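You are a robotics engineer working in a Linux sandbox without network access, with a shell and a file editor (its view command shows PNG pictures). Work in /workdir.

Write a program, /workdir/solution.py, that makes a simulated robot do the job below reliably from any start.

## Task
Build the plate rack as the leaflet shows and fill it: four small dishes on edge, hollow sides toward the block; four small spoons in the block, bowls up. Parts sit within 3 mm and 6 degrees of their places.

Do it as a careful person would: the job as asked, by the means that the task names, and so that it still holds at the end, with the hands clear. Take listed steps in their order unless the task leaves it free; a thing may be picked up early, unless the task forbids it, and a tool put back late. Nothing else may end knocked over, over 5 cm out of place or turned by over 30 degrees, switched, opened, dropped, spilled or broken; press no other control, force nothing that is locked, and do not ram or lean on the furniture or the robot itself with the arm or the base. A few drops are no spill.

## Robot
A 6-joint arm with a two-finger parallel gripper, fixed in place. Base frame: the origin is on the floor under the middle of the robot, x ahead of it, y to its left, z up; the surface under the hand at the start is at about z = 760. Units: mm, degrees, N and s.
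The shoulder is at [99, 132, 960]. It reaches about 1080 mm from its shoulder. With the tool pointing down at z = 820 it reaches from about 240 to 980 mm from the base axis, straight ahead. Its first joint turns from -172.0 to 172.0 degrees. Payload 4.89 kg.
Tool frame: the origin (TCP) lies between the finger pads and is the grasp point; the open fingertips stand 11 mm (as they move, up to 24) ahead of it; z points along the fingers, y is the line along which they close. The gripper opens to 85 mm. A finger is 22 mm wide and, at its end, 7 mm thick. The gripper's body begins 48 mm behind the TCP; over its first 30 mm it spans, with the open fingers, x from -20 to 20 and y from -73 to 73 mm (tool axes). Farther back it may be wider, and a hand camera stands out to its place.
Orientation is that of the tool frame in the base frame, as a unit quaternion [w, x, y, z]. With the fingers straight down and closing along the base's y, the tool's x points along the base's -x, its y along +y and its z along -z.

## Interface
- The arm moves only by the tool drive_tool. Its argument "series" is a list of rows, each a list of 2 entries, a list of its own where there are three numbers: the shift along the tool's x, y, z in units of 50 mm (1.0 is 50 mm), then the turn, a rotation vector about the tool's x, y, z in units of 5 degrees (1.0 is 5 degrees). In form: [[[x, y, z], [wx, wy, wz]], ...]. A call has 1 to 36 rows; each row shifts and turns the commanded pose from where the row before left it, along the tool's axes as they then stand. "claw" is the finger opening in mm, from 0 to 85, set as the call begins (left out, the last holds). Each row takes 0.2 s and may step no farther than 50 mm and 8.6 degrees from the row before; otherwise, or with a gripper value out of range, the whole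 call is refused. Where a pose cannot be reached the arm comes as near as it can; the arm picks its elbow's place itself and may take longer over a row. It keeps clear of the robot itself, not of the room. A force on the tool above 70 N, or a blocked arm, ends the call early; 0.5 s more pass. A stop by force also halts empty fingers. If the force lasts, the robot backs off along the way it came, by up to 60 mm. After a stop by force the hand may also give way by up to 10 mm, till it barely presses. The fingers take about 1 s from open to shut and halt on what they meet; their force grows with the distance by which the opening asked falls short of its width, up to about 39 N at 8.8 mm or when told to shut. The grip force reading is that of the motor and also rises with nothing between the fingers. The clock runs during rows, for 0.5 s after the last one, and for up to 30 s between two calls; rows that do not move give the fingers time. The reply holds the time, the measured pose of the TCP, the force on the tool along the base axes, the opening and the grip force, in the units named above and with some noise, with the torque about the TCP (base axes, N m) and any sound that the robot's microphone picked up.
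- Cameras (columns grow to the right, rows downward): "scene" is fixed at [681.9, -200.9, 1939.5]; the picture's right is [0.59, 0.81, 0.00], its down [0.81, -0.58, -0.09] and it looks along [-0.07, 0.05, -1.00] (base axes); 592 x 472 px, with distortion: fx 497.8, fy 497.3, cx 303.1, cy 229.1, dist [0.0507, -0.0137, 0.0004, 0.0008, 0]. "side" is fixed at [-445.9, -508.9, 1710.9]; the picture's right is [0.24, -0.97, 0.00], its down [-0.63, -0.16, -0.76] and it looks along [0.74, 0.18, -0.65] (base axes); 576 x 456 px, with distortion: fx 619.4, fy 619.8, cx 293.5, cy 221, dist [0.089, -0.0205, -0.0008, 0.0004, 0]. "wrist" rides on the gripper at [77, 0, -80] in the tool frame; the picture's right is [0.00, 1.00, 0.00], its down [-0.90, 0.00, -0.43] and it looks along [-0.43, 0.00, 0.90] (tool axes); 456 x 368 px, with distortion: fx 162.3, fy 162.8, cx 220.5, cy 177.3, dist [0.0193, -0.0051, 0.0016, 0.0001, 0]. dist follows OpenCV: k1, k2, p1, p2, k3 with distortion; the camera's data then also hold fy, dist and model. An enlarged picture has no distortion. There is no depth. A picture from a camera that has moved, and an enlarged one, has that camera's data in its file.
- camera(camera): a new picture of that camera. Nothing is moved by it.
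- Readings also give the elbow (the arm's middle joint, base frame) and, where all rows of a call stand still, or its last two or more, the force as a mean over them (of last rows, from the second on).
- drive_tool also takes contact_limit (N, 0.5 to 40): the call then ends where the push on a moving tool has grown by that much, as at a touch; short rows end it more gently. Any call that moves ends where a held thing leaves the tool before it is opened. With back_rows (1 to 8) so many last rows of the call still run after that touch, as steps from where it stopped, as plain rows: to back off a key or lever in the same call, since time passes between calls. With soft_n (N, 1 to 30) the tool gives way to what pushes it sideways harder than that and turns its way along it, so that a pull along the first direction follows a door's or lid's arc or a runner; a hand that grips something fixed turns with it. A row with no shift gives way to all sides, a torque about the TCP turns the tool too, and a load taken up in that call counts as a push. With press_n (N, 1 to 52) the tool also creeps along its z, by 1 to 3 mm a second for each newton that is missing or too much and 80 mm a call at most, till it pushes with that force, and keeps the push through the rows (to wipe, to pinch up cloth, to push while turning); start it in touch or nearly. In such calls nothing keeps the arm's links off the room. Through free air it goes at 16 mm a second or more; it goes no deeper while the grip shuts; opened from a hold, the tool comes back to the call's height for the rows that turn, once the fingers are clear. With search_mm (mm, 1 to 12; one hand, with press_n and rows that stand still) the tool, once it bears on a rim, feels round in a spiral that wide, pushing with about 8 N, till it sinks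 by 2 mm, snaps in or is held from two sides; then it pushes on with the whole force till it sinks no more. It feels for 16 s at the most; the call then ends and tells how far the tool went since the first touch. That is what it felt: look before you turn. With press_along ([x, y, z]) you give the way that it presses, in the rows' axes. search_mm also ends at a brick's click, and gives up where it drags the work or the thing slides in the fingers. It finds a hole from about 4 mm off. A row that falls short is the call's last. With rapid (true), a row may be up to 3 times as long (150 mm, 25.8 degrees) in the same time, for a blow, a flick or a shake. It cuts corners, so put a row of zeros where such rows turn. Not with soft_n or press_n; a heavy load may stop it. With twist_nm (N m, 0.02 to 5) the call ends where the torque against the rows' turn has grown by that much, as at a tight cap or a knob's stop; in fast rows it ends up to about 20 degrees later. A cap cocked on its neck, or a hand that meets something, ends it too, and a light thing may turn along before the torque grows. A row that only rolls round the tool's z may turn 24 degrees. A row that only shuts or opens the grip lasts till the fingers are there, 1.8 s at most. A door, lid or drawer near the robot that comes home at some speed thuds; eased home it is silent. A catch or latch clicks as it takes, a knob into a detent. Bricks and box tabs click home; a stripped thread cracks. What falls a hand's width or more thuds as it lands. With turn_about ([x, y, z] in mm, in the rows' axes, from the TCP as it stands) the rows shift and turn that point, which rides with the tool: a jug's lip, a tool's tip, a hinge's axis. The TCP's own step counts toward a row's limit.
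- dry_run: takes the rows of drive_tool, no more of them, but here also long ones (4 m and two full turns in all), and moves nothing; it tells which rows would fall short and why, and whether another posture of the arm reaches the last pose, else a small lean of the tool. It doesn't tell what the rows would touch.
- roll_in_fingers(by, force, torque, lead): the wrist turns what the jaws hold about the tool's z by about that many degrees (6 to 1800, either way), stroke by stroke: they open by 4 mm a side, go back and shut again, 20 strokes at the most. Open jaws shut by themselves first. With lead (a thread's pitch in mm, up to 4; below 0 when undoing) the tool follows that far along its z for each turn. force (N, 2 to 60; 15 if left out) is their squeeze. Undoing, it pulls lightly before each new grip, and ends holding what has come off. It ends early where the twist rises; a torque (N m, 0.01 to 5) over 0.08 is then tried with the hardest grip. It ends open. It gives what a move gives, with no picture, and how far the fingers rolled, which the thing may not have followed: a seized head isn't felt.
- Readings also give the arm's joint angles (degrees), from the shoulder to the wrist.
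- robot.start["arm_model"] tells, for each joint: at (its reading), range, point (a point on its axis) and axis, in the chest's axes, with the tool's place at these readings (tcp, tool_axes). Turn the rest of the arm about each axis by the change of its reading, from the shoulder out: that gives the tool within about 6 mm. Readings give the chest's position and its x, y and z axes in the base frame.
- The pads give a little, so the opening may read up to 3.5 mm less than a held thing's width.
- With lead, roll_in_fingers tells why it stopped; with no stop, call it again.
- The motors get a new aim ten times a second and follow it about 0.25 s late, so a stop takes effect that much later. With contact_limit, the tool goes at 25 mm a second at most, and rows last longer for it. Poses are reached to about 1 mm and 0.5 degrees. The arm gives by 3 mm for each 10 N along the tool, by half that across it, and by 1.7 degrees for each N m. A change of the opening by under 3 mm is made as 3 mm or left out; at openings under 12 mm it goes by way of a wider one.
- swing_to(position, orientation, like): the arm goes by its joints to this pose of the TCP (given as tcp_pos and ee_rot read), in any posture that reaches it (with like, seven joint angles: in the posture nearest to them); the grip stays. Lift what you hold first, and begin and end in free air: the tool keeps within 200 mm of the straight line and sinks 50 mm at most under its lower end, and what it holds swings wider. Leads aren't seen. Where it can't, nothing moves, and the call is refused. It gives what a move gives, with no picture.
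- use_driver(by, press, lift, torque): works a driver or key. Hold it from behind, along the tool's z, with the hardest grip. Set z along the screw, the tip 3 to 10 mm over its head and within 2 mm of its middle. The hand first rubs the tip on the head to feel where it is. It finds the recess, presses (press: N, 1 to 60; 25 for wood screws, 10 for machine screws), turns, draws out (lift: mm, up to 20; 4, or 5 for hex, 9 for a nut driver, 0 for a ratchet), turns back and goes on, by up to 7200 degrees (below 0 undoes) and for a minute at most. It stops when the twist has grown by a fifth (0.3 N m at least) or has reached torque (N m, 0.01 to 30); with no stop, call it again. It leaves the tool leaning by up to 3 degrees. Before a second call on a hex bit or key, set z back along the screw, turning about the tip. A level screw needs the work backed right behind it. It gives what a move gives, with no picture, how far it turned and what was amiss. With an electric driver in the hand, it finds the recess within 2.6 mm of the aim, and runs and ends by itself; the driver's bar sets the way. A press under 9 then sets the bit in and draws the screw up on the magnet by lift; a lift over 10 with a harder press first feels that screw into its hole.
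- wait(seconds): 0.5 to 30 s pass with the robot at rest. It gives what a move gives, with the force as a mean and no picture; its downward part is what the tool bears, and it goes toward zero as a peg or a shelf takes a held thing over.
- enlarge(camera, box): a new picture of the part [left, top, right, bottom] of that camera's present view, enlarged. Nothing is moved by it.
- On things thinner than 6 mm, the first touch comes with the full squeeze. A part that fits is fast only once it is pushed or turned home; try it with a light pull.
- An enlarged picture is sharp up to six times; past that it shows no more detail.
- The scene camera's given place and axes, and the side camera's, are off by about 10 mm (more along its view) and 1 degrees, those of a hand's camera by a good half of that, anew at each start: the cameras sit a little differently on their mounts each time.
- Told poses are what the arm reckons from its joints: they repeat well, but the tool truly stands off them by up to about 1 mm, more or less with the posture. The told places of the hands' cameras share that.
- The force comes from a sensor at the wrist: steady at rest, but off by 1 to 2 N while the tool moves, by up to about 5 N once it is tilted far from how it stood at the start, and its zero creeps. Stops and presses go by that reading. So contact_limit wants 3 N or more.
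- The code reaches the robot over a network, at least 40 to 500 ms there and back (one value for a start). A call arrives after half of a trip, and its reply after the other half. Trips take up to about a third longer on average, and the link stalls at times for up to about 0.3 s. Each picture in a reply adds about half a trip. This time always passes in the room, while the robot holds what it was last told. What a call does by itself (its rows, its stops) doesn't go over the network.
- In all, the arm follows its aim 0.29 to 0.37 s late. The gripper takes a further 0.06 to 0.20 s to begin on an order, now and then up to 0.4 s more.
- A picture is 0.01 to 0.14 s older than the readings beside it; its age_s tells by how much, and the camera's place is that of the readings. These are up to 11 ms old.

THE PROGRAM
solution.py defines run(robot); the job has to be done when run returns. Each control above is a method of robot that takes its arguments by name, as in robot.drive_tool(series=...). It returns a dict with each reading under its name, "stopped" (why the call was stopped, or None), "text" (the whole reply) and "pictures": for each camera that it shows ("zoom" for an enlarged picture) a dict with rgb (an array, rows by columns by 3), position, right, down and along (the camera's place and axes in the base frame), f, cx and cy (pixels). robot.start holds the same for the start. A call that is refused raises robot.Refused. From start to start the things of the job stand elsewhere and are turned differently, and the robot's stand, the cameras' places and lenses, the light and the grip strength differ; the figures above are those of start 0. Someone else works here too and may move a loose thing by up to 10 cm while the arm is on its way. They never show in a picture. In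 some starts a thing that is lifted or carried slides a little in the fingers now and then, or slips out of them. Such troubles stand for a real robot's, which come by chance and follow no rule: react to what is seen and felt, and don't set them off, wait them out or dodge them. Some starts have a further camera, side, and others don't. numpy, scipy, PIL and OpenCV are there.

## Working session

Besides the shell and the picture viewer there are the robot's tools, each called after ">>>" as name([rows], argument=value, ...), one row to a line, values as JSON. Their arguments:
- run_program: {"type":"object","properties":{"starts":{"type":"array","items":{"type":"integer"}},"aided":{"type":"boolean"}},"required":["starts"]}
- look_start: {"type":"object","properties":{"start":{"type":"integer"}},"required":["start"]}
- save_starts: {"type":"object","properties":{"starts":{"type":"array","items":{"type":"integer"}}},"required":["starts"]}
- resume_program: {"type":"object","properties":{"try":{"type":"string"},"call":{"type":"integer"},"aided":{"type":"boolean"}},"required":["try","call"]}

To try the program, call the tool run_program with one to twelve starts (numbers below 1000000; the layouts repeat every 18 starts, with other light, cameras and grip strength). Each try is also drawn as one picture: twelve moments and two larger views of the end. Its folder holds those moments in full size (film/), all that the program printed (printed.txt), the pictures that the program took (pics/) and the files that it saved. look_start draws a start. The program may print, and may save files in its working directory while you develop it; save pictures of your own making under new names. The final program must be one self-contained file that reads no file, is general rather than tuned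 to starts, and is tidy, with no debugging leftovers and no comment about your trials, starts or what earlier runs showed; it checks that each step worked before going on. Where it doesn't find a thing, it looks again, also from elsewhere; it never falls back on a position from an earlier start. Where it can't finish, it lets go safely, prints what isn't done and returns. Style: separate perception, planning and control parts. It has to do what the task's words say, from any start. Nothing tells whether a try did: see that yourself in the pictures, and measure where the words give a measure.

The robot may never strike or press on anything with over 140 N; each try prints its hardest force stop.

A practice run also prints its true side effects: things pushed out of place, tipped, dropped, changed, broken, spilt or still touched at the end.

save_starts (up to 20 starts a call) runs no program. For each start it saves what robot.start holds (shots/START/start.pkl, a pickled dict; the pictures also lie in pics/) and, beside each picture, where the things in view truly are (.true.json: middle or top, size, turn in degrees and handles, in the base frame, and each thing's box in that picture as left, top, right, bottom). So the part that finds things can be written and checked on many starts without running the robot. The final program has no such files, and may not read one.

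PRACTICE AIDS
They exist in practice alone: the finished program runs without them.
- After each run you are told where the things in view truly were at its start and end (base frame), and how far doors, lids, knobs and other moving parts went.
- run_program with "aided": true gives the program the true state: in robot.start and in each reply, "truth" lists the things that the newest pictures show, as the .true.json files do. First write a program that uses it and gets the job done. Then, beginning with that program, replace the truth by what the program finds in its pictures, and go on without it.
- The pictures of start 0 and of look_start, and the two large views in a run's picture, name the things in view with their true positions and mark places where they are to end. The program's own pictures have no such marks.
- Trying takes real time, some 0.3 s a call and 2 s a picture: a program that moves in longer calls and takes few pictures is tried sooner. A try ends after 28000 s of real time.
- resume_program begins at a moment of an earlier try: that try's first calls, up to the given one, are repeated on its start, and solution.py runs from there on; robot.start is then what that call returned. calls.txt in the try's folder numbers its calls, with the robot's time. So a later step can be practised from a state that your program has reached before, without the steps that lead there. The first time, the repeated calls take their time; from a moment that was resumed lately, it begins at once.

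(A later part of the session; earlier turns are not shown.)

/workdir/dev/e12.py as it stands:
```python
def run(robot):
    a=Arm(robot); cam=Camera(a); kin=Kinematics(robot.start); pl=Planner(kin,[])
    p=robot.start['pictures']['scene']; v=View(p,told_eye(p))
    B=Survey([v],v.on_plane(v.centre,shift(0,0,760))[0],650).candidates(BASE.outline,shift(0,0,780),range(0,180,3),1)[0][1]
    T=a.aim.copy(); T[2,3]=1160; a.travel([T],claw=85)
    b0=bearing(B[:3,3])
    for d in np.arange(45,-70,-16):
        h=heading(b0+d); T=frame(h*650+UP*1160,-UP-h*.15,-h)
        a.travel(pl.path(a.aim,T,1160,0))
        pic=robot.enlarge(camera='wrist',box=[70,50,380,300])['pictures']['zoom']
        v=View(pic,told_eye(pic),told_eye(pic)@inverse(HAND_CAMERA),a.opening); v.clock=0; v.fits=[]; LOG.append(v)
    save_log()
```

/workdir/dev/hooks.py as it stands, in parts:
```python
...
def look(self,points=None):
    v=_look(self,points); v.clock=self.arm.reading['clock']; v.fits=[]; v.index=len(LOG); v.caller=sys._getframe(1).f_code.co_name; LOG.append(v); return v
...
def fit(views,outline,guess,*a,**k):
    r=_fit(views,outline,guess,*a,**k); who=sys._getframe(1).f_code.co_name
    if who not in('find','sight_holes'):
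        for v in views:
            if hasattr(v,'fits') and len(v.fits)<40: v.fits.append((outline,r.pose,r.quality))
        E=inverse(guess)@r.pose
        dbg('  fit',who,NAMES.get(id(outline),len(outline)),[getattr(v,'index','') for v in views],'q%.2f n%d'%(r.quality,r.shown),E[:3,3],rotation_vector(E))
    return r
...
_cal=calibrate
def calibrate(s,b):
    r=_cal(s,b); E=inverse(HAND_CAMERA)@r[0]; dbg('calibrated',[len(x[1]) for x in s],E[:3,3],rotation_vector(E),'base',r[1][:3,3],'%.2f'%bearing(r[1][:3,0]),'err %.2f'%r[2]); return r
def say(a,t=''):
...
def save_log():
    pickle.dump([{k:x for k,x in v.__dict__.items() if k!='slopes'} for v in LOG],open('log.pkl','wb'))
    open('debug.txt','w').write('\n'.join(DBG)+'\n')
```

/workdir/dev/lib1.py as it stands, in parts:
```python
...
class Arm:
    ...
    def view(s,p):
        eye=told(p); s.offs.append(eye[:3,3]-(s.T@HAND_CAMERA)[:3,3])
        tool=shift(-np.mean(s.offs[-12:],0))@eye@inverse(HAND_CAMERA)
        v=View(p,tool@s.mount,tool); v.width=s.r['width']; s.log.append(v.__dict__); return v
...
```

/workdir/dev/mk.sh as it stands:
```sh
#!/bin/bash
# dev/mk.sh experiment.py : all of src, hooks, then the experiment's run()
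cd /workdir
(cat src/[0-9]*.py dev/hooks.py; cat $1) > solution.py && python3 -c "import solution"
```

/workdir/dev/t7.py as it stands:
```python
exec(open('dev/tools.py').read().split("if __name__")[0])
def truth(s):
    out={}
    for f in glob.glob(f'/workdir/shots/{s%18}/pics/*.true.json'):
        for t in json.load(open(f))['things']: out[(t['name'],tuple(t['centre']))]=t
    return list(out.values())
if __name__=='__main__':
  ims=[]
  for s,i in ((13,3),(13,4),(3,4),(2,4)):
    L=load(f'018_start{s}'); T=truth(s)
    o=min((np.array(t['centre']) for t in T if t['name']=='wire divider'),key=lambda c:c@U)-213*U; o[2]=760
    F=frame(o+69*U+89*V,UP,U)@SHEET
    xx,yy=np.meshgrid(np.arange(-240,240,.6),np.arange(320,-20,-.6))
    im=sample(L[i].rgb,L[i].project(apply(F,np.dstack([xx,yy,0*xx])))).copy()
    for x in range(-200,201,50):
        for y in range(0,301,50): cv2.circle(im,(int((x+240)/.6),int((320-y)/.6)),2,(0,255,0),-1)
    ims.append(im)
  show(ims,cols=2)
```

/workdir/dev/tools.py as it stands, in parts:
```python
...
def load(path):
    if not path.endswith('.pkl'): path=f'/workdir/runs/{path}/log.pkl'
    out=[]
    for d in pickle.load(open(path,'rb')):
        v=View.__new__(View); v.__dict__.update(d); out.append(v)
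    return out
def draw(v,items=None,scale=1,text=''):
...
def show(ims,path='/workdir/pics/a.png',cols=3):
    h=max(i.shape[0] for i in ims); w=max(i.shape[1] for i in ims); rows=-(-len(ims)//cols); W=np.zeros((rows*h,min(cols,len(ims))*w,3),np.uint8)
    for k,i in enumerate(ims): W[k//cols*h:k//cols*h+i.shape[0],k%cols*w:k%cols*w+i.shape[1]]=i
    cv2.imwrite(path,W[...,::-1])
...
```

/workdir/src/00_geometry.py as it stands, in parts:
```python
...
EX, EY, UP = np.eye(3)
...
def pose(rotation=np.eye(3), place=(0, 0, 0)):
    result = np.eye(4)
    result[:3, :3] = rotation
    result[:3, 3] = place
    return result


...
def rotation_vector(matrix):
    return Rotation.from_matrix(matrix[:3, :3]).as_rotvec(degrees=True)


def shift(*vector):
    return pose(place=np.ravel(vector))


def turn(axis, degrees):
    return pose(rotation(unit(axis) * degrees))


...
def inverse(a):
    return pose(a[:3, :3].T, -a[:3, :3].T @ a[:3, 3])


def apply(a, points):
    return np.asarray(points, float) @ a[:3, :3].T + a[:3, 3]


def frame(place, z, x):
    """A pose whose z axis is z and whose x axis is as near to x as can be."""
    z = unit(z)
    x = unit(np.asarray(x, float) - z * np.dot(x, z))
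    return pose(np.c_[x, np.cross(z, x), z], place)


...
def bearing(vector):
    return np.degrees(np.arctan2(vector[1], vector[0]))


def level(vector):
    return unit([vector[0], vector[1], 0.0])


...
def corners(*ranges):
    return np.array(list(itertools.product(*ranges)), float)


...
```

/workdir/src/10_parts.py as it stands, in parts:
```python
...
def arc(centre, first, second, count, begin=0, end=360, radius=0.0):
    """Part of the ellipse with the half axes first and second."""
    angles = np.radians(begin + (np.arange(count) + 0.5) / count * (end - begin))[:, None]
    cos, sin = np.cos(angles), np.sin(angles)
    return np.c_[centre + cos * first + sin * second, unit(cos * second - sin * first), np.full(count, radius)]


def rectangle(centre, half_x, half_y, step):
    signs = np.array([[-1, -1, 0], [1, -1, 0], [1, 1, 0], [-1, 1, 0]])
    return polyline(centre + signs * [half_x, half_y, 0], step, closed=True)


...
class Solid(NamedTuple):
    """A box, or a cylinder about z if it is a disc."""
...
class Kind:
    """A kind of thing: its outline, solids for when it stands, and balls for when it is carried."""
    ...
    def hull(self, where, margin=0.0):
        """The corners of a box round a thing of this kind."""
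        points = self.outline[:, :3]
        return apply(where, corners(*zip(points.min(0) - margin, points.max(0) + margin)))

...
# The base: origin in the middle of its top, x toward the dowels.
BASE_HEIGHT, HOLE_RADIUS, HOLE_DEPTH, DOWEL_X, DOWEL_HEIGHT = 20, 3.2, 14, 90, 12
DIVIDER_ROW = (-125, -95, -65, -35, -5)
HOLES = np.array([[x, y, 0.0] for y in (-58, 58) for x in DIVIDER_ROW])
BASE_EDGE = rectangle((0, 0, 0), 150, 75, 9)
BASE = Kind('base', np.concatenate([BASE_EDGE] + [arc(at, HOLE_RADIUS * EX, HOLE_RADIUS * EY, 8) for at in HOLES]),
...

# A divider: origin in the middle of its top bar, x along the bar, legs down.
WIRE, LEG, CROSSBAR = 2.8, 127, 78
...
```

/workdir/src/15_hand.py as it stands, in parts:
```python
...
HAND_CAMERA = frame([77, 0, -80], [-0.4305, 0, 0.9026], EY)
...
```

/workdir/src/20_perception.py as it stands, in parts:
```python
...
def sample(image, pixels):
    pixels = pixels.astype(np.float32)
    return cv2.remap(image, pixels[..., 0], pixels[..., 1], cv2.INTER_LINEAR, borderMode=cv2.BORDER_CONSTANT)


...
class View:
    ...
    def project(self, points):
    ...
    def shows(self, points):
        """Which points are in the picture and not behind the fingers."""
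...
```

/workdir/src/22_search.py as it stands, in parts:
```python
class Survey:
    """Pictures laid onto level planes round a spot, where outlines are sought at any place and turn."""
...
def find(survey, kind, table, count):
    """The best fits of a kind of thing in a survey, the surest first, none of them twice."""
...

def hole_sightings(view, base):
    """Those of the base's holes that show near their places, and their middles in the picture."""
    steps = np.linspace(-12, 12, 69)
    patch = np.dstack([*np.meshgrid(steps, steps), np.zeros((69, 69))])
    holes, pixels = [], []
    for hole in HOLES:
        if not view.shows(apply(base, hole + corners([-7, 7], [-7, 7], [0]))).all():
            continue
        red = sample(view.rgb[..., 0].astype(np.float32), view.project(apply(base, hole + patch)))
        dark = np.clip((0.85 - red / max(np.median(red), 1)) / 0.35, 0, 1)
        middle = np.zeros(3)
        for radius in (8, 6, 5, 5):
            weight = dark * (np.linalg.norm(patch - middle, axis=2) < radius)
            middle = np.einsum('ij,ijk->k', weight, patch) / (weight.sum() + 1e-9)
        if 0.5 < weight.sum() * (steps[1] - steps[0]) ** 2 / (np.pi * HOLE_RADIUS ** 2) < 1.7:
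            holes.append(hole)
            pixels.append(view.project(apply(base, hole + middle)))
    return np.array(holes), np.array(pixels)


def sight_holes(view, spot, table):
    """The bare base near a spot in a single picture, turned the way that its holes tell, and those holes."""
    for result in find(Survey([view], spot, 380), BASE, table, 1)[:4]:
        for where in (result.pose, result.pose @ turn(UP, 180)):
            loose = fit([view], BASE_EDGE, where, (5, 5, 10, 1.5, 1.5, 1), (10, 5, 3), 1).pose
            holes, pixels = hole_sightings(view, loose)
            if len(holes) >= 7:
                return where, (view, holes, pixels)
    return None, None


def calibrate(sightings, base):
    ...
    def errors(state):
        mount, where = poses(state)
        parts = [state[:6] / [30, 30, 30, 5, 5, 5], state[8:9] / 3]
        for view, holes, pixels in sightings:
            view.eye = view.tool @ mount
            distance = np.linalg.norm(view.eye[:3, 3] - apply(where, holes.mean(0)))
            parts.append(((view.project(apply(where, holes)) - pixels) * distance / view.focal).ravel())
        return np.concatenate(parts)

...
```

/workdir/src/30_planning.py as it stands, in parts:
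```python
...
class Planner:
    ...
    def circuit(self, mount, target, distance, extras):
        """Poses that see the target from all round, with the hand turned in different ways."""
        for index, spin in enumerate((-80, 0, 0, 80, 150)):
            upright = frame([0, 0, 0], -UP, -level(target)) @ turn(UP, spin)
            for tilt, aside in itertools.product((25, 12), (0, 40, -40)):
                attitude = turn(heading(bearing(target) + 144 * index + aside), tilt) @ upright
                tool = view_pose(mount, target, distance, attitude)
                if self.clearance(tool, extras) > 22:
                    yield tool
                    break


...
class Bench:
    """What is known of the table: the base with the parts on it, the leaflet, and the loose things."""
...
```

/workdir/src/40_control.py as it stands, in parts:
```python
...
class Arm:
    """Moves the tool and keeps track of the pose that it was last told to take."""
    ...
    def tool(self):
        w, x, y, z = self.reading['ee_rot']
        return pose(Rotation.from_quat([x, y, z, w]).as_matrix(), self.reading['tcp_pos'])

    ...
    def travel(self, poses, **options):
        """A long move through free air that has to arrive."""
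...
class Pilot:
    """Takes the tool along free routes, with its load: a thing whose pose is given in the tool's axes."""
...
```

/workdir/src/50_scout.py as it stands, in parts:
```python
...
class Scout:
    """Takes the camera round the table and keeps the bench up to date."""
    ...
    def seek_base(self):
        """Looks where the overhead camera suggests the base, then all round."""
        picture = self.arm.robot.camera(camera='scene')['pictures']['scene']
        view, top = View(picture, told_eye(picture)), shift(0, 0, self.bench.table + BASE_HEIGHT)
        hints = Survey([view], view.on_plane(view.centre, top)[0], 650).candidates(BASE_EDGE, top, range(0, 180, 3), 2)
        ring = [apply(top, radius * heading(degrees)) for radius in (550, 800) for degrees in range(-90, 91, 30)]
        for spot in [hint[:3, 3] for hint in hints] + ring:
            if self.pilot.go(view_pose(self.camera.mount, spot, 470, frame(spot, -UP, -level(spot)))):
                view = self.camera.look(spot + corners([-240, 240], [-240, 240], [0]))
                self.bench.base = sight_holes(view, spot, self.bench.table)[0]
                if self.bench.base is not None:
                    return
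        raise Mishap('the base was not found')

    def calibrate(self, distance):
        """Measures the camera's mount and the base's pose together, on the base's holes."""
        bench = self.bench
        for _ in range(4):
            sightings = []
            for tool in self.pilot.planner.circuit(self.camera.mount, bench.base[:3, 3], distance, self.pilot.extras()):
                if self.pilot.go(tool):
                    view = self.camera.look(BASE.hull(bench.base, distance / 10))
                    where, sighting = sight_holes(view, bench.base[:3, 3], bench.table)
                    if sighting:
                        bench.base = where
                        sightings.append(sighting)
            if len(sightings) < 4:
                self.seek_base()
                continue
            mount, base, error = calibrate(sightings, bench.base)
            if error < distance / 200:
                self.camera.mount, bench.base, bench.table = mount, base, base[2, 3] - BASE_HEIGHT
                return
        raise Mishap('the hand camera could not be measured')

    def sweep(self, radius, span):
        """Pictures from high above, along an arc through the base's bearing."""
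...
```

View /workdir/pics/a.png

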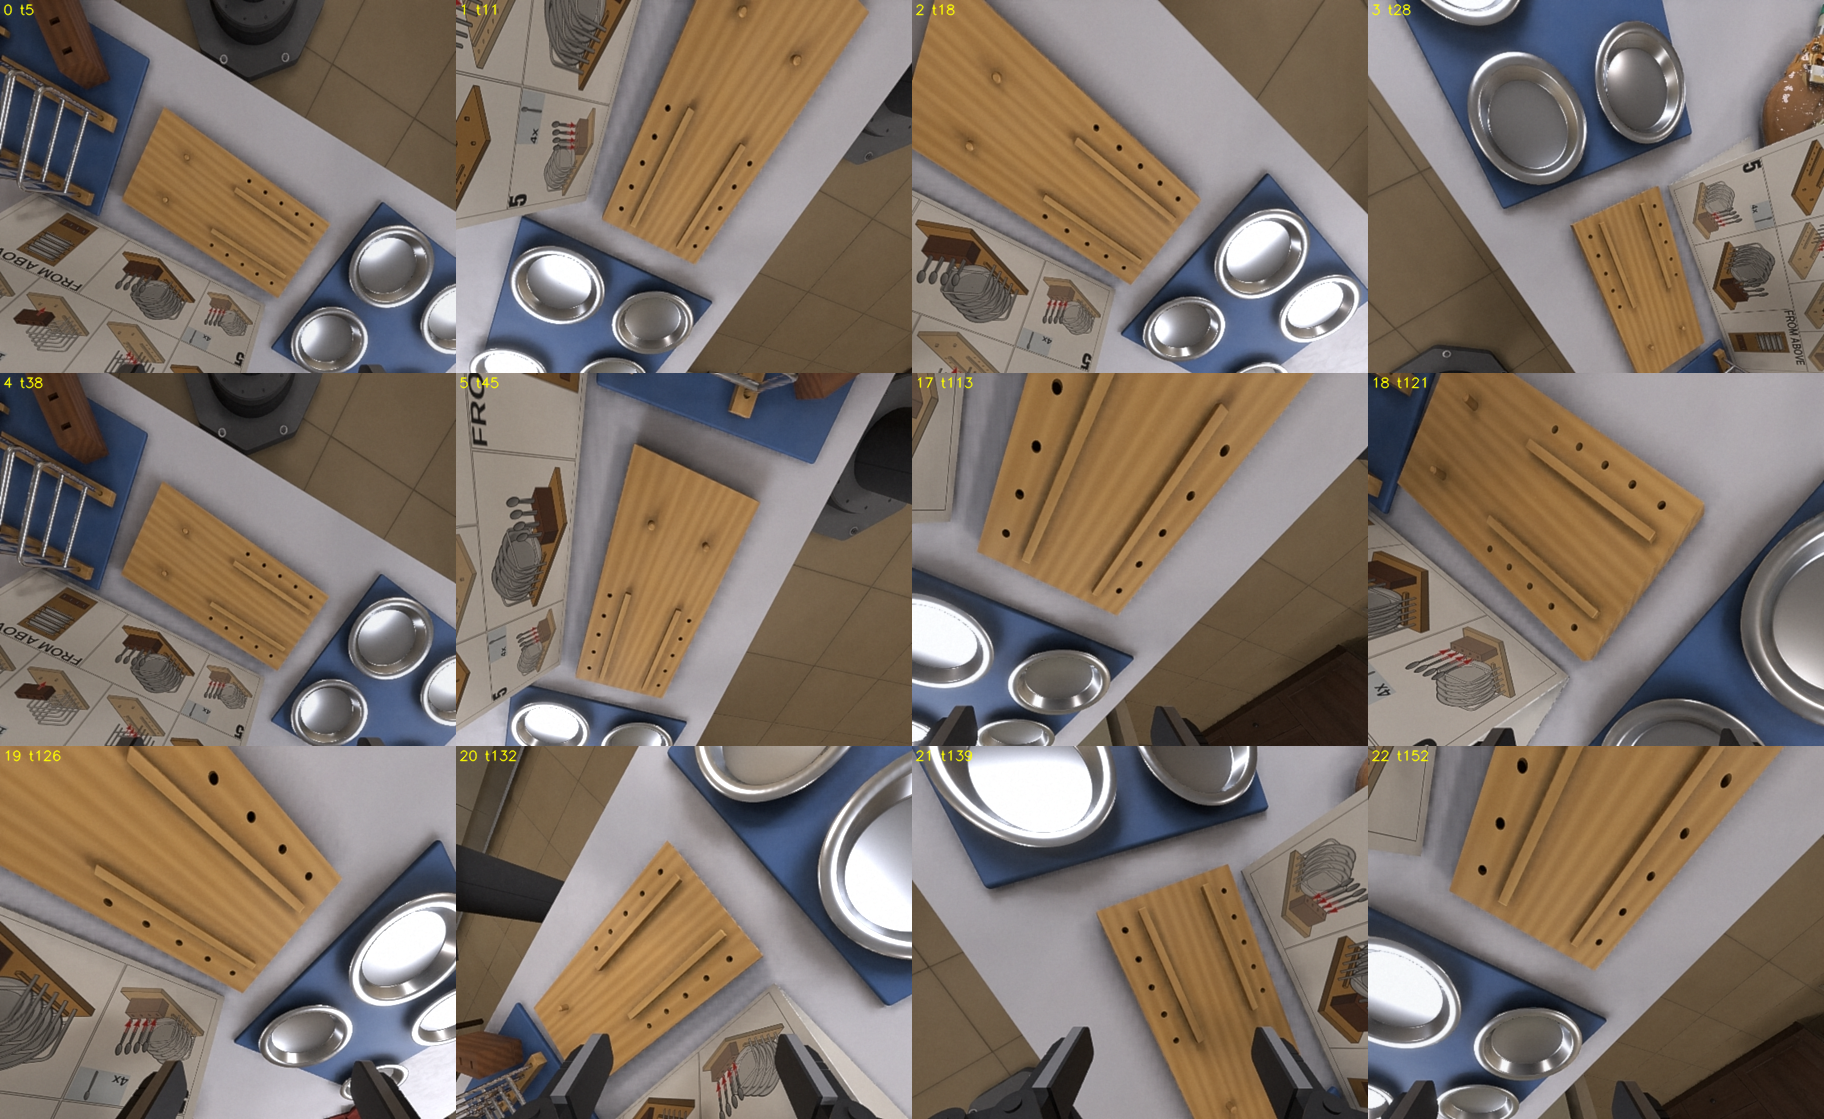

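```bash
cd /workdir; python3 - <<'E'
p='src/10_parts.py'; s=open(p).read()
a=s.index("BASE_EDGE = "); b=s.index("# A divider:")
s=s[:a]+'''HOLE_RIMS = np.concatenate([arc(at, HOLE_RADIUS * EX, HOLE_RADIUS * EY, 8) for at in HOLES])
BASE = Kind('base', rectangle((0, 0, 0), 150, 75, 7), [Solid(shift(0, 0, -6), (150, 75, 14))], twin=UP)

'''+s[b:]
open(p,'w').write(s)
for p in ('src/22_search.py','src/50_scout.py'):
    s=open(p).read().replace('BASE_EDGE','BASE.outline'); 
    s=s.replace("frame(spot, -UP, -level(spot))","frame(spot, 0.35 * level(spot) - UP, -level(spot))")
    open(p,'w').write(s)
p='src/30_planning.py'; s=open(p).read()
s=s.replace("itertools.product((25, 12), (0, 40, -40))","itertools.product((25, 12), (0, 40, -40, 80, -80, 120, -120))")
open(p,'w').write(s)
E
cat > dev/t11.py <<'E'
exec(open('dev/t7.py').read().split("if __name__=='__main__':\n  ims")[0])
for s in (9,12,13):
    L=load(f'019_start{s}'); T=truth(s); b=np.array([t for t in T if t['name']=='plate rack base'][0]['centre'])
    for i,v in enumerate(L[:14]):
        v.eye=v.tool@HAND_CAMERA
        if not v.shows(b[None])[0]: continue
        F=find(Survey([v],b,380),BASE,760,1); w,sg=sight_holes(v,b,760)
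        print(s,i,' '.join('%.2f(%d)'%(f.quality,np.linalg.norm((f.pose[:3,3]-b)[:2])) for f in F[:3]), None if w is None else ((w[:3,3]-b).round(),round(bearing(w[:3,0])),len(sg[1])))
E
python3 dev/t11.py
```

```text
9 2 0.51(263) 0.44(31) 0.39(147) (array([-20., -24.,   4.]), -133, 8)
9 3 0.54(7) 0.45(136) 0.38(302) (array([ 6., -5.,  4.]), -133, 8)
9 4 0.57(162) 0.54(8) 0.47(241) (array([ 0., -9.,  4.]), -134, 10)
9 5 0.54(239) 0.53(154) 0.47(200) (array([-10., -13.,   4.]), -133, 10)
9 6 0.71(263) 0.48(9) 0.43(155) (array([ 5., -8.,  4.]), -133, 10)
9 9 0.53(11) 0.40(165) (array([-10.,  -6.,   4.]), -133, 8)
9 10 0.56(17) 0.48(236) 0.38(137) (array([-16.,   7.,   4.]), -134, 10)
9 11 0.54(157) 0.48(9) (array([-1.,  9.,  4.]), -133, 9)
12 0 0.46(285) 0.42(5) None
12 2 0.47(285) 0.43(5) 0.29(210) (array([ 1., -5.,  4.]), -130, 8)
12 3 0.53(6) 0.46(153) 0.40(256) (array([-0.,  6.,  4.]), -130, 10)
12 4 0.47(79) 0.39(58) None
12 5 0.54(280) 0.53(6) (array([ 7., -1.,  4.]), -130, 10)
12 6 0.62(288) 0.43(14) 0.28(167) (array([ -8., -12.,   4.]), -130, 7)
12 7 0.65(281) 0.43(16) 0.39(107) None
12 8 0.43(5) (array([-5.,  1.,  4.]), -130, 9)
12 9 0.57(291) 0.50(6) 0.38(161) (array([5., 5., 4.]), -130, 10)
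12 10 0.47(280) 0.47(6) (array([ 3., -6.,  4.]), -130, 10)
12 11 0.43(8) 0.35(160) (array([-6., -7.,  4.]), -130, 10)
12 12 0.59(281) 0.46(158) 0.42(6) (array([-4.,  6.,  4.]), -130, 10)
12 13 0.53(6) 0.46(153) 0.40(255) (array([-0.,  6.,  4.]), -130, 10)
13 0 0.79(5) 0.55(276) (array([5., 2., 4.]), -140, 10)
13 1 0.69(5) 0.47(153) 0.47(271) (array([0., 5., 4.]), -140, 10)
13 2 0.69(5) 0.48(273) (array([5., 3., 4.]), -140, 10)
13 3 0.57(2) 0.56(355) 0.45(272) (array([-2., -2.,  4.]), -140, 9)
13 4 0.80(5) 0.52(276) (array([5., 2., 4.]), -140, 10)
13 5 0.61(5) 0.44(148) (array([-1.,  5.,  4.]), -140, 10)
13 6 0.79(5) 0.56(279) 0.43(151) (array([5., 3., 4.]), -140, 10)
13 7 0.53(7) 0.46(271) 0.43(353) (array([7., 4., 4.]), -140, 10)
13 8 0.80(4) 0.66(272) (array([ 2., -4.,  4.]), -140, 10)
13 9 0.69(3) 0.69(268) 0.38(114) (array([-4., -2.,  4.]), -140, 10)
13 12 0.75(6) 0.52(363) 0.38(125) (array([5., 5., 4.]), -140, 10)
13 13 0.72(6) 0.55(276) (array([5., 4., 4.]), -140, 10)
```

```bash
cd /workdir; cat > dev/t11.py <<'E'
exec(open('dev/t7.py').read().split("if __name__=='__main__':\n  ims")[0])
ims=[]
for s,i in ((9,2),(9,3),(12,0),(12,4),(12,7),(12,6)):
    L=load(f'019_start{s}'); T=truth(s); t=[t for t in T if t['name']=='plate rack base'][0]; b=np.array(t['centre'])
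    v=L[i]; v.eye=v.tool@HAND_CAMERA
    F=find(Survey([v],b,380),BASE,760,1); f=min(F,key=lambda f:np.linalg.norm(f.pose[:3,3]-b)); w=f.pose if f.pose[0,0]<0 else f.pose@turn(UP,180)
    loose = fit([v], BASE.outline, w, (5, 5, 10, 1.5, 1.5, 1), (10, 5, 3), 1)
    ims.append(draw(v,[(np.r_[BASE.outline,HOLE_RIMS[::2]],loose.pose)],1.4,'%.2f %.2f'%(f.quality,loose.quality)))
show(ims)
E
python3 dev/t11.py
```

```text
(no output)
```

View /workdir/pics/a.png

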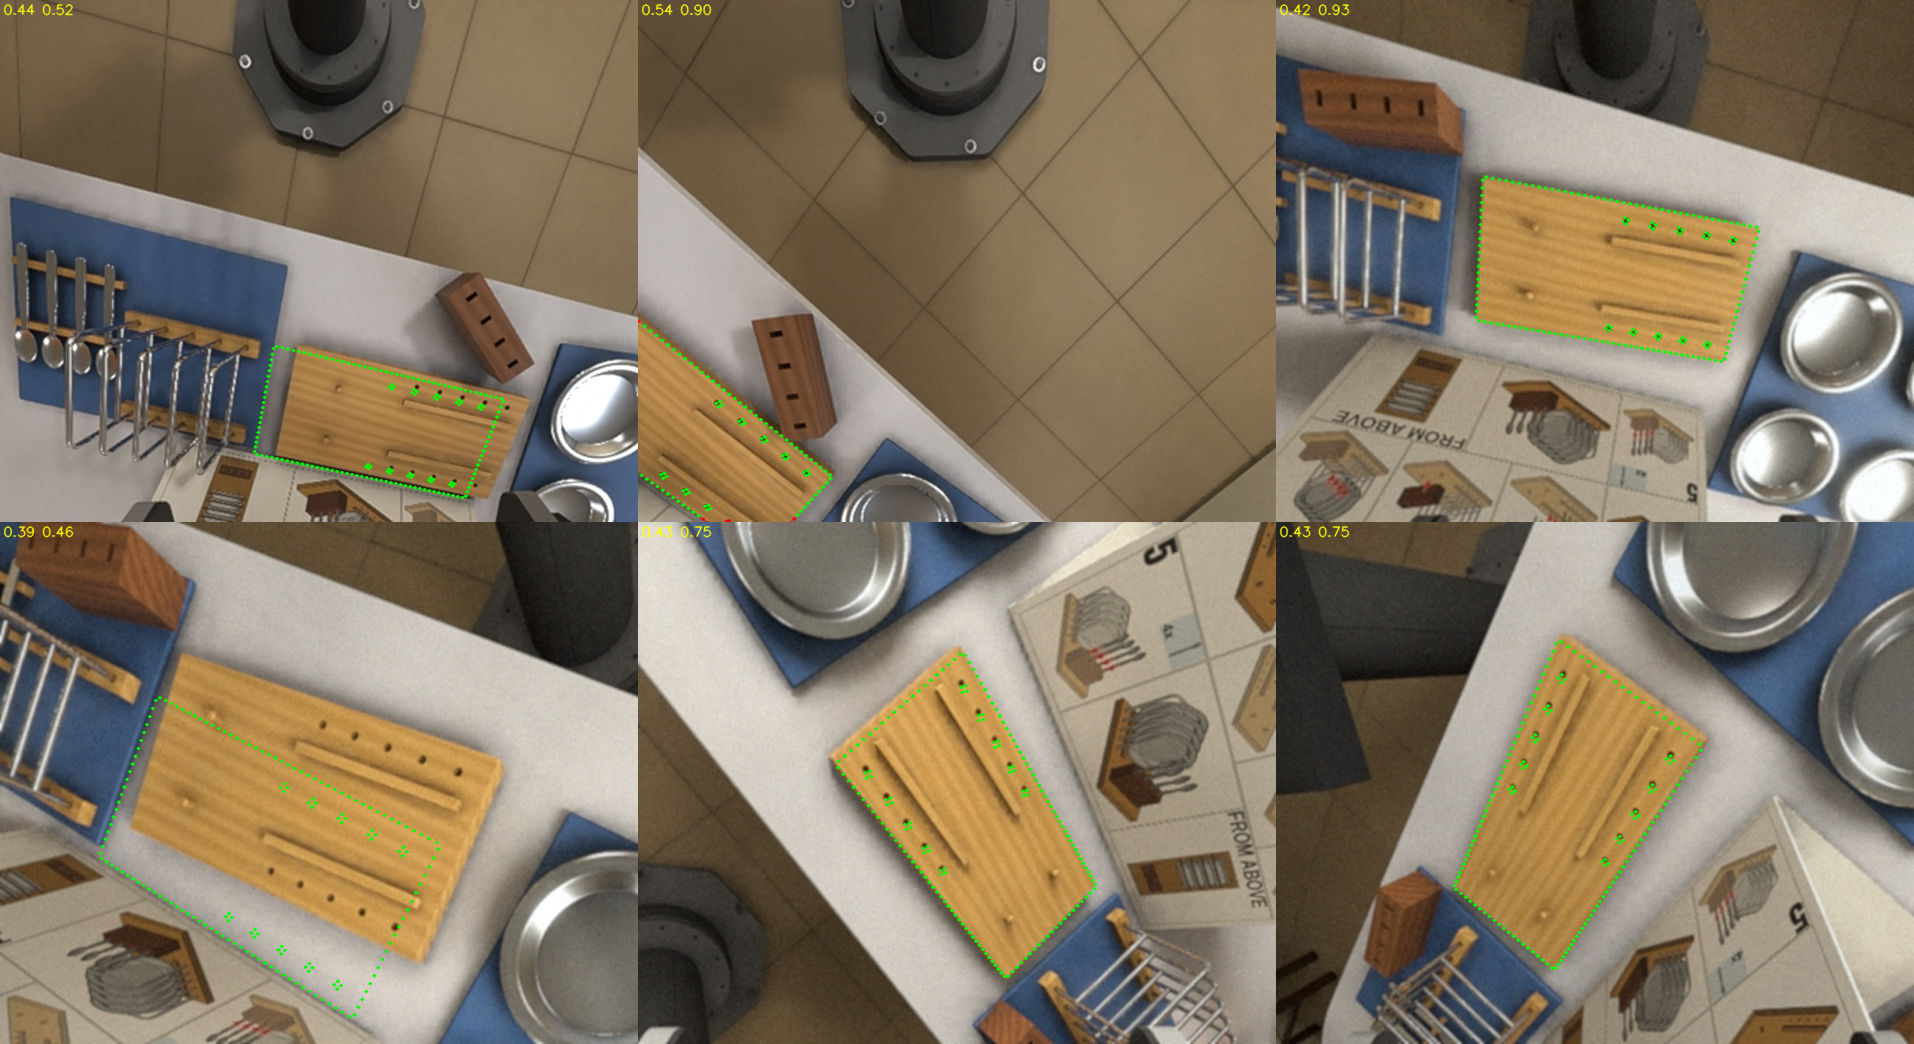

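```bash
cd /workdir; python3 - <<'E'
p='src/22_search.py'; s=open(p).read()
a=s.index("def hole_sightings("); b=s.index("def calibrate(")
s=s[:a]+'''class Sighting(NamedTuple):
    """The bare base in a picture: its pose, the holes that show, and their middles in that picture."""
    view: View
    pose: np.ndarray
    holes: np.ndarray
    pixels: np.ndarray


def sight_base(view, spot):
    """Seeks the pattern of the base's holes among the dark dots on the level plane round a spot."""
    reach = 330
    origin = spot - [reach, reach, 0]
    cells = np.dstack([*np.meshgrid(*[np.arange(2 * reach)] * 2), np.zeros((2 * reach, 2 * reach))])
    flat = sample(view.rgb, view.project(origin + cells))
    ground = cv2.medianBlur(flat, 21).astype(np.float32) + 1
    wood = (ground[..., 0] > 1.5 * ground[..., 2]).astype(np.float32)
    dark = wood * np.maximum(1 - flat[..., 0] / ground[..., 0], 0)
    dots = cv2.GaussianBlur(dark, (0, 0), 2) - cv2.GaussianBlur(dark, (0, 0), 4)
    peaks = (dots == ndimage.maximum_filter(dots, 13)) & (dots > 0.03)
    spots = cells[peaks] @ [1, 1j, 0]
    first, second = np.nonzero(np.abs(np.abs(spots - spots[:, None]) / (2 * HOLE_Y) - 1) < 0.06)
    if not 0 < len(first) < 30000:
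        return None
    factors = (spots[second] - spots[first]) / (2j * HOLE_Y)
    origins = (spots[first] + spots[second]) / 2 - factors * DIVIDER_ROW[2]

    def read(image, points):
        places = origins[:, None] + factors[:, None] * (points @ [1, 1j, 0])
        return ndimage.map_coordinates(image, [places.imag, places.real], order=1), places

    hits, places = read(np.exp(-(ndimage.distance_transform_edt(~peaks) / 5) ** 2), HOLES)
    best = np.argmax(hits.mean(1) + 0.3 * read(wood, corners([-135, 40, 90, 135], [-50, 0, 50], [0]))[0].mean(1))
    seen = hits[best] > 0.4
    if seen.sum() < 9:
        return None
    middles = np.array([dot_middle(dark, [place.real, place.imag]) for place in places[best, seen]])
    where = frame(origin + [origins[best].real, origins[best].imag, 0], UP, [factors[best].real, factors[best].imag, 0])
    return Sighting(view, where, HOLES[seen], view.project(origin + np.c_[middles, np.zeros(len(middles))]))


def dot_middle(dark, middle):
    offsets = np.dstack(np.meshgrid(*[np.linspace(-8, 8, 33)] * 2))
    for radius in (8, 6, 5, 5):
        patch = sample(dark, middle + offsets) * (np.linalg.norm(offsets, axis=2) < radius)
        weight = np.clip(patch / (patch.max() + 1e-9), 0.25, 0.65) - 0.25
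        middle = middle + np.einsum('ij,ijk->k', weight, offsets) / (weight.sum() + 1e-9)
    return middle


'''+s[b:]
s=s.replace("for view, holes, pixels in sightings:","for view, _, holes, pixels in sightings:")
open(p,'w').write(s)
p='src/10_parts.py'; s=open(p).read()
s=s.replace("BASE_HEIGHT, HOLE_RADIUS, HOLE_DEPTH, DOWEL_X, DOWEL_HEIGHT = 20, 3.2, 14, 90, 12","BASE_HEIGHT, HOLE_Y, HOLE_RADIUS, HOLE_DEPTH, DOWEL_X, DOWEL_HEIGHT = 20, 58, 3.2, 14, 90, 12")
s=s.replace("HOLES = np.array([[x, y, 0.0] for y in (-58, 58) for x in DIVIDER_ROW])","HOLES = corners(DIVIDER_ROW, [-HOLE_Y, HOLE_Y], [0])")
open(p,'w').write(s)
p='src/50_scout.py'; s=open(p).read()
s=s.replace('''                view = self.camera.look(spot + corners([-240, 240], [-240, 240], [0]))
                self.bench.base = sight_holes(view, spot, self.bench.table)[0]
                if self.bench.base is not None:
                    return''','''                sighting = sight_base(self.camera.look(spot + corners([-240, 240], [-240, 240], [0])), spot)
                if sighting:
                    self.bench.base = sighting.pose
                    return''')
s=s.replace('''                    view = self.camera.look(BASE.hull(bench.base, distance / 10))
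                    where, sighting = sight_holes(view, bench.base[:3, 3], bench.table)
                    if sighting:
                        bench.base = where
''','''                    sighting = sight_base(self.camera.look(BASE.hull(bench.base, distance / 10)), bench.base[:3, 3])
                    if sighting:
                        bench.base = sighting.pose
''')
open(p,'w').write(s)
E
sed -i "s/len(x\[1\]) for x in s/len(x[2]) for x in s/" dev/hooks.py
cat > dev/t11.py <<'E'
exec(open('dev/t7.py').read().split("if __name__=='__main__':\n  ims")[0])
for s in (9,12,13):
    L=load(f'019_start{s}'); T=truth(s); b=np.array([t for t in T if t['name']=='plate rack base'][0]['centre'])+[0,0,4]; S=[]; out=[]
    for i,v in enumerate(L):
        v.eye=v.tool@HAND_CAMERA
        t=time.time(); g=sight_base(v,b); t=time.time()-t
        vis=v.shows(apply(frame(b,UP,U),HOLES)).sum()
        out.append('%d:%d/'%(i,vis)+('-' if g is None else '%d d%d y%d'%(len(g.holes),np.linalg.norm(g.pose[:3,3]-b),bearing(g.pose[:3,0]))))
        if g: S.append(g)
    print(s,' | '.join(out),'%.2fs'%t)
    for sub in [S[k:k+5] for k in range(0,len(S)-4,5)]:
        m,B,e=calibrate(sub,sub[0].pose); E=inverse(HAND_CAMERA)@m; print('   ',E[:3,3],rotation_vector(E),B[:3,3],'%.2f %.2f'%(bearing(B[:3,0]),e))
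E
python3 dev/t11.py
```

```text
9 0:0/- | 1:0/9 d200 y46 | 2:10/10 d5 y-133 | 3:9/9 d11 y-133 | 4:10/10 d13 y-133 | 5:10/10 d12 y-133 | 6:10/10 d5 y-132 | 7:0/- | 8:0/9 d200 y47 | 9:8/9 d7 y-132 | 10:10/10 d16 y-133 | 11:10/10 d11 y-133 | 12:0/- | 13:0/9 d200 y47 | 14:10/10 d5 y-133 | 15:10/10 d9 y-132 | 16:10/10 d9 y-133 | 17:10/10 d10 y-133 | 18:10/10 d7 y-133 | 19:0/- | 20:0/- | 21:8/9 d8 y-132 | 22:8/- | 23:10/10 d10 y-133 | 24:0/- | 25:0/- | 26:10/10 d5 y-133 | 27:9/9 d11 y-133 0.07s
    [-362.66  126.16  219.74] [30.7  40.39 21.31] [ 662.25 -336.68  781.68] -130.65 89.20
    [  -0.4  -148.46  228.47] [-66.75  23.63 -25.28] [ 498.03 -475.88  939.81] -135.54 85.31
    [-306.04  -41.89  285.44] [13.07 49.58 22.13] [ 652.87 -319.2   780.48] -142.09 65.78
    [ 2.19  1.33 13.52] [-0.13 -0.37  1.72] [ 684.73 -304.73  780.7 ] -135.11 0.25
12 0:10/10 d2 y-130 | 1:0/- | 2:10/10 d2 y-129 | 3:10/10 d2 y-130 | 4:10/10 d3 y-130 | 5:10/10 d3 y-129 | 6:10/10 d7 y-129 | 7:10/10 d7 y-129 | 8:10/10 d5 y-129 | 9:10/10 d2 y-129 | 10:10/10 d4 y-129 | 11:10/10 d3 y-129 | 12:10/10 d3 y-130 | 13:10/10 d2 y-129 | 14:10/10 d3 y-130 | 15:10/10 d3 y-130 | 16:10/10 d6 y-129 | 17:10/10 d7 y-129 | 18:10/10 d1 y-129 | 19:10/10 d2 y-130 | 20:10/10 d4 y-129 | 21:10/10 d6 y-129 | 22:10/10 d7 y-129 0.13s
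    [ 1.26 -3.55 14.21] [ 0.63 -0.44  0.33] [ 451.62 -271.23  780.33] -130.43 0.35
    [ 1.36 -3.55 14.27] [ 0.59 -0.39  0.28] [ 452.12 -271.28  780.82] -130.34 0.40
    [ 0.43 -2.61 15.03] [ 0.76 -0.33  0.38] [ 451.7  -271.06  780.26] -130.42 0.33
    [ 0.81 -3.91 14.51] [ 0.57 -0.23 -0.09] [ 452.59 -271.56  780.26] -129.97 0.35
13 0:10/10 d4 y-140 | 1:10/10 d5 y-140 | 2:10/10 d4 y-139 | 3:10/10 d4 y-140 | 4:10/10 d4 y-139 | 5:10/10 d6 y-140 | 6:10/10 d4 y-139 | 7:10/10 d6 y-139 | 8:10/10 d3 y-139 | 9:10/10 d3 y-139 | 10:0/- | 11:3/- | 12:10/10 d7 y-139 | 13:10/10 d6 y-139 | 14:10/10 d6 y-139 | 15:9/9 d6 y-139 | 16:0/- | 17:9/9 d1 y-139 | 18:10/10 d3 y-139 | 19:9/9 d2 y-140 | 20:10/10 d2 y-140 | 21:10/10 d3 y-140 | 22:8/- | 23:9/10 d3 y-139 | 24:8/- | 25:10/10 d2 y-140 | 26:10/10 d3 y-139 | 27:10/10 d2 y-140 | 28:10/10 d3 y-139 | 29:10/10 d1 y-139 | 30:10/10 d2 y-140 | 31:10/10 d2 y-140 | 32:9/9 d1 y-139 | 33:10/10 d3 y-139 | 34:9/9 d1 y-139 | 35:10/10 d2 y-140 | 36:10/10 d2 y-140 0.09s
    [-0.2  -1.72  1.36] [ 0.32 -0.27  0.03] [ 638.44 -244.88  780.19] -140.04 0.18
    [ 2.17 -0.81  1.17] [ 0.46 -0.54 -0.08] [ 638.25 -244.59  780.47] -140.05 0.27
    [ 1.64 -0.69  1.35] [ 0.49 -0.58  0.13] [ 637.65 -244.93  780.3 ] -140.27 0.16
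    [ 0.93 -0.7   1.11] [ 0.55 -0.35 -0.23] [ 638.61 -245.97  780.31] -139.81 0.26
    [ 0.46 -1.05  1.46] [ 0.44 -0.33  0.01] [ 638.37 -245.5   779.84] -140.04 0.27
    [ 0.63 -0.67  1.38] [ 0.52 -0.27 -0.24] [ 638.7  -245.92  780.02] -139.79 0.29
```

```bash
cd /workdir; python3 - <<'E'
p='src/22_search.py'; s=open(p).read()
s=s.replace('''    best = np.argmax(hits.mean(1) + 0.3 * read(wood, corners([-135, 40, 90, 135], [-50, 0, 50], [0]))[0].mean(1))
    seen = hits[best] > 0.4
    if seen.sum() < 9:''','''    wooden = read(wood, corners([-125, -80, -35, 40, 90, 135], [-20, 20], [0]))[0].mean(1)
    best = np.argmax(hits.mean(1) + 0.4 * wooden)
    seen = hits[best] > 0.4
    if seen.sum() < 9 or wooden[best] < 0.6:''')
open(p,'w').write(s)
E
python3 dev/t11.py | head -3
cat > dev/e13.py <<'E'
def run(robot):
    try:
        s=Scout(Pilot(Arm(robot),Bench())); b=s.bench
        s.arm.travel([shift(0, 0, 1160-s.arm.aim[2,3]) @ s.arm.aim], claw=85)
        s.seek_base(); s.calibrate(470); s.sweep(620,48)
        print(str(robot.dry_run(series=[[[0,0,-30],[0,0,0]]]))[:300])
        pickle.dump((s.camera.mount,b.base),open('state.pkl','wb'))
    except Mishap as e: print(e)
    finally: save_log()
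E
dev/mk.sh dev/e13.py
```

```text
9 0:0/- | 1:0/- | 2:10/10 d5 y-133 | 3:9/9 d11 y-133 | 4:10/10 d13 y-133 | 5:10/10 d12 y-133 | 6:10/10 d5 y-132 | 7:0/- | 8:0/- | 9:8/9 d7 y-132 | 10:10/10 d16 y-133 | 11:10/10 d11 y-133 | 12:0/- | 13:0/- | 14:10/10 d5 y-133 | 15:10/10 d9 y-132 | 16:10/10 d9 y-133 | 17:10/10 d10 y-133 | 18:10/10 d7 y-133 | 19:0/- | 20:0/- | 21:8/9 d8 y-132 | 22:8/- | 23:10/10 d10 y-133 | 24:0/- | 25:0/- | 26:10/10 d5 y-133 | 27:9/9 d11 y-133 0.08s
    [ 1.47  0.63 13.95] [-0.19 -0.28  1.66] [ 684.7  -304.53  780.75] -135.03 0.24
    [ 2.26  0.56 14.4 ] [-0.16 -0.37  1.63] [ 684.69 -304.68  779.88] -135.08 0.21
```

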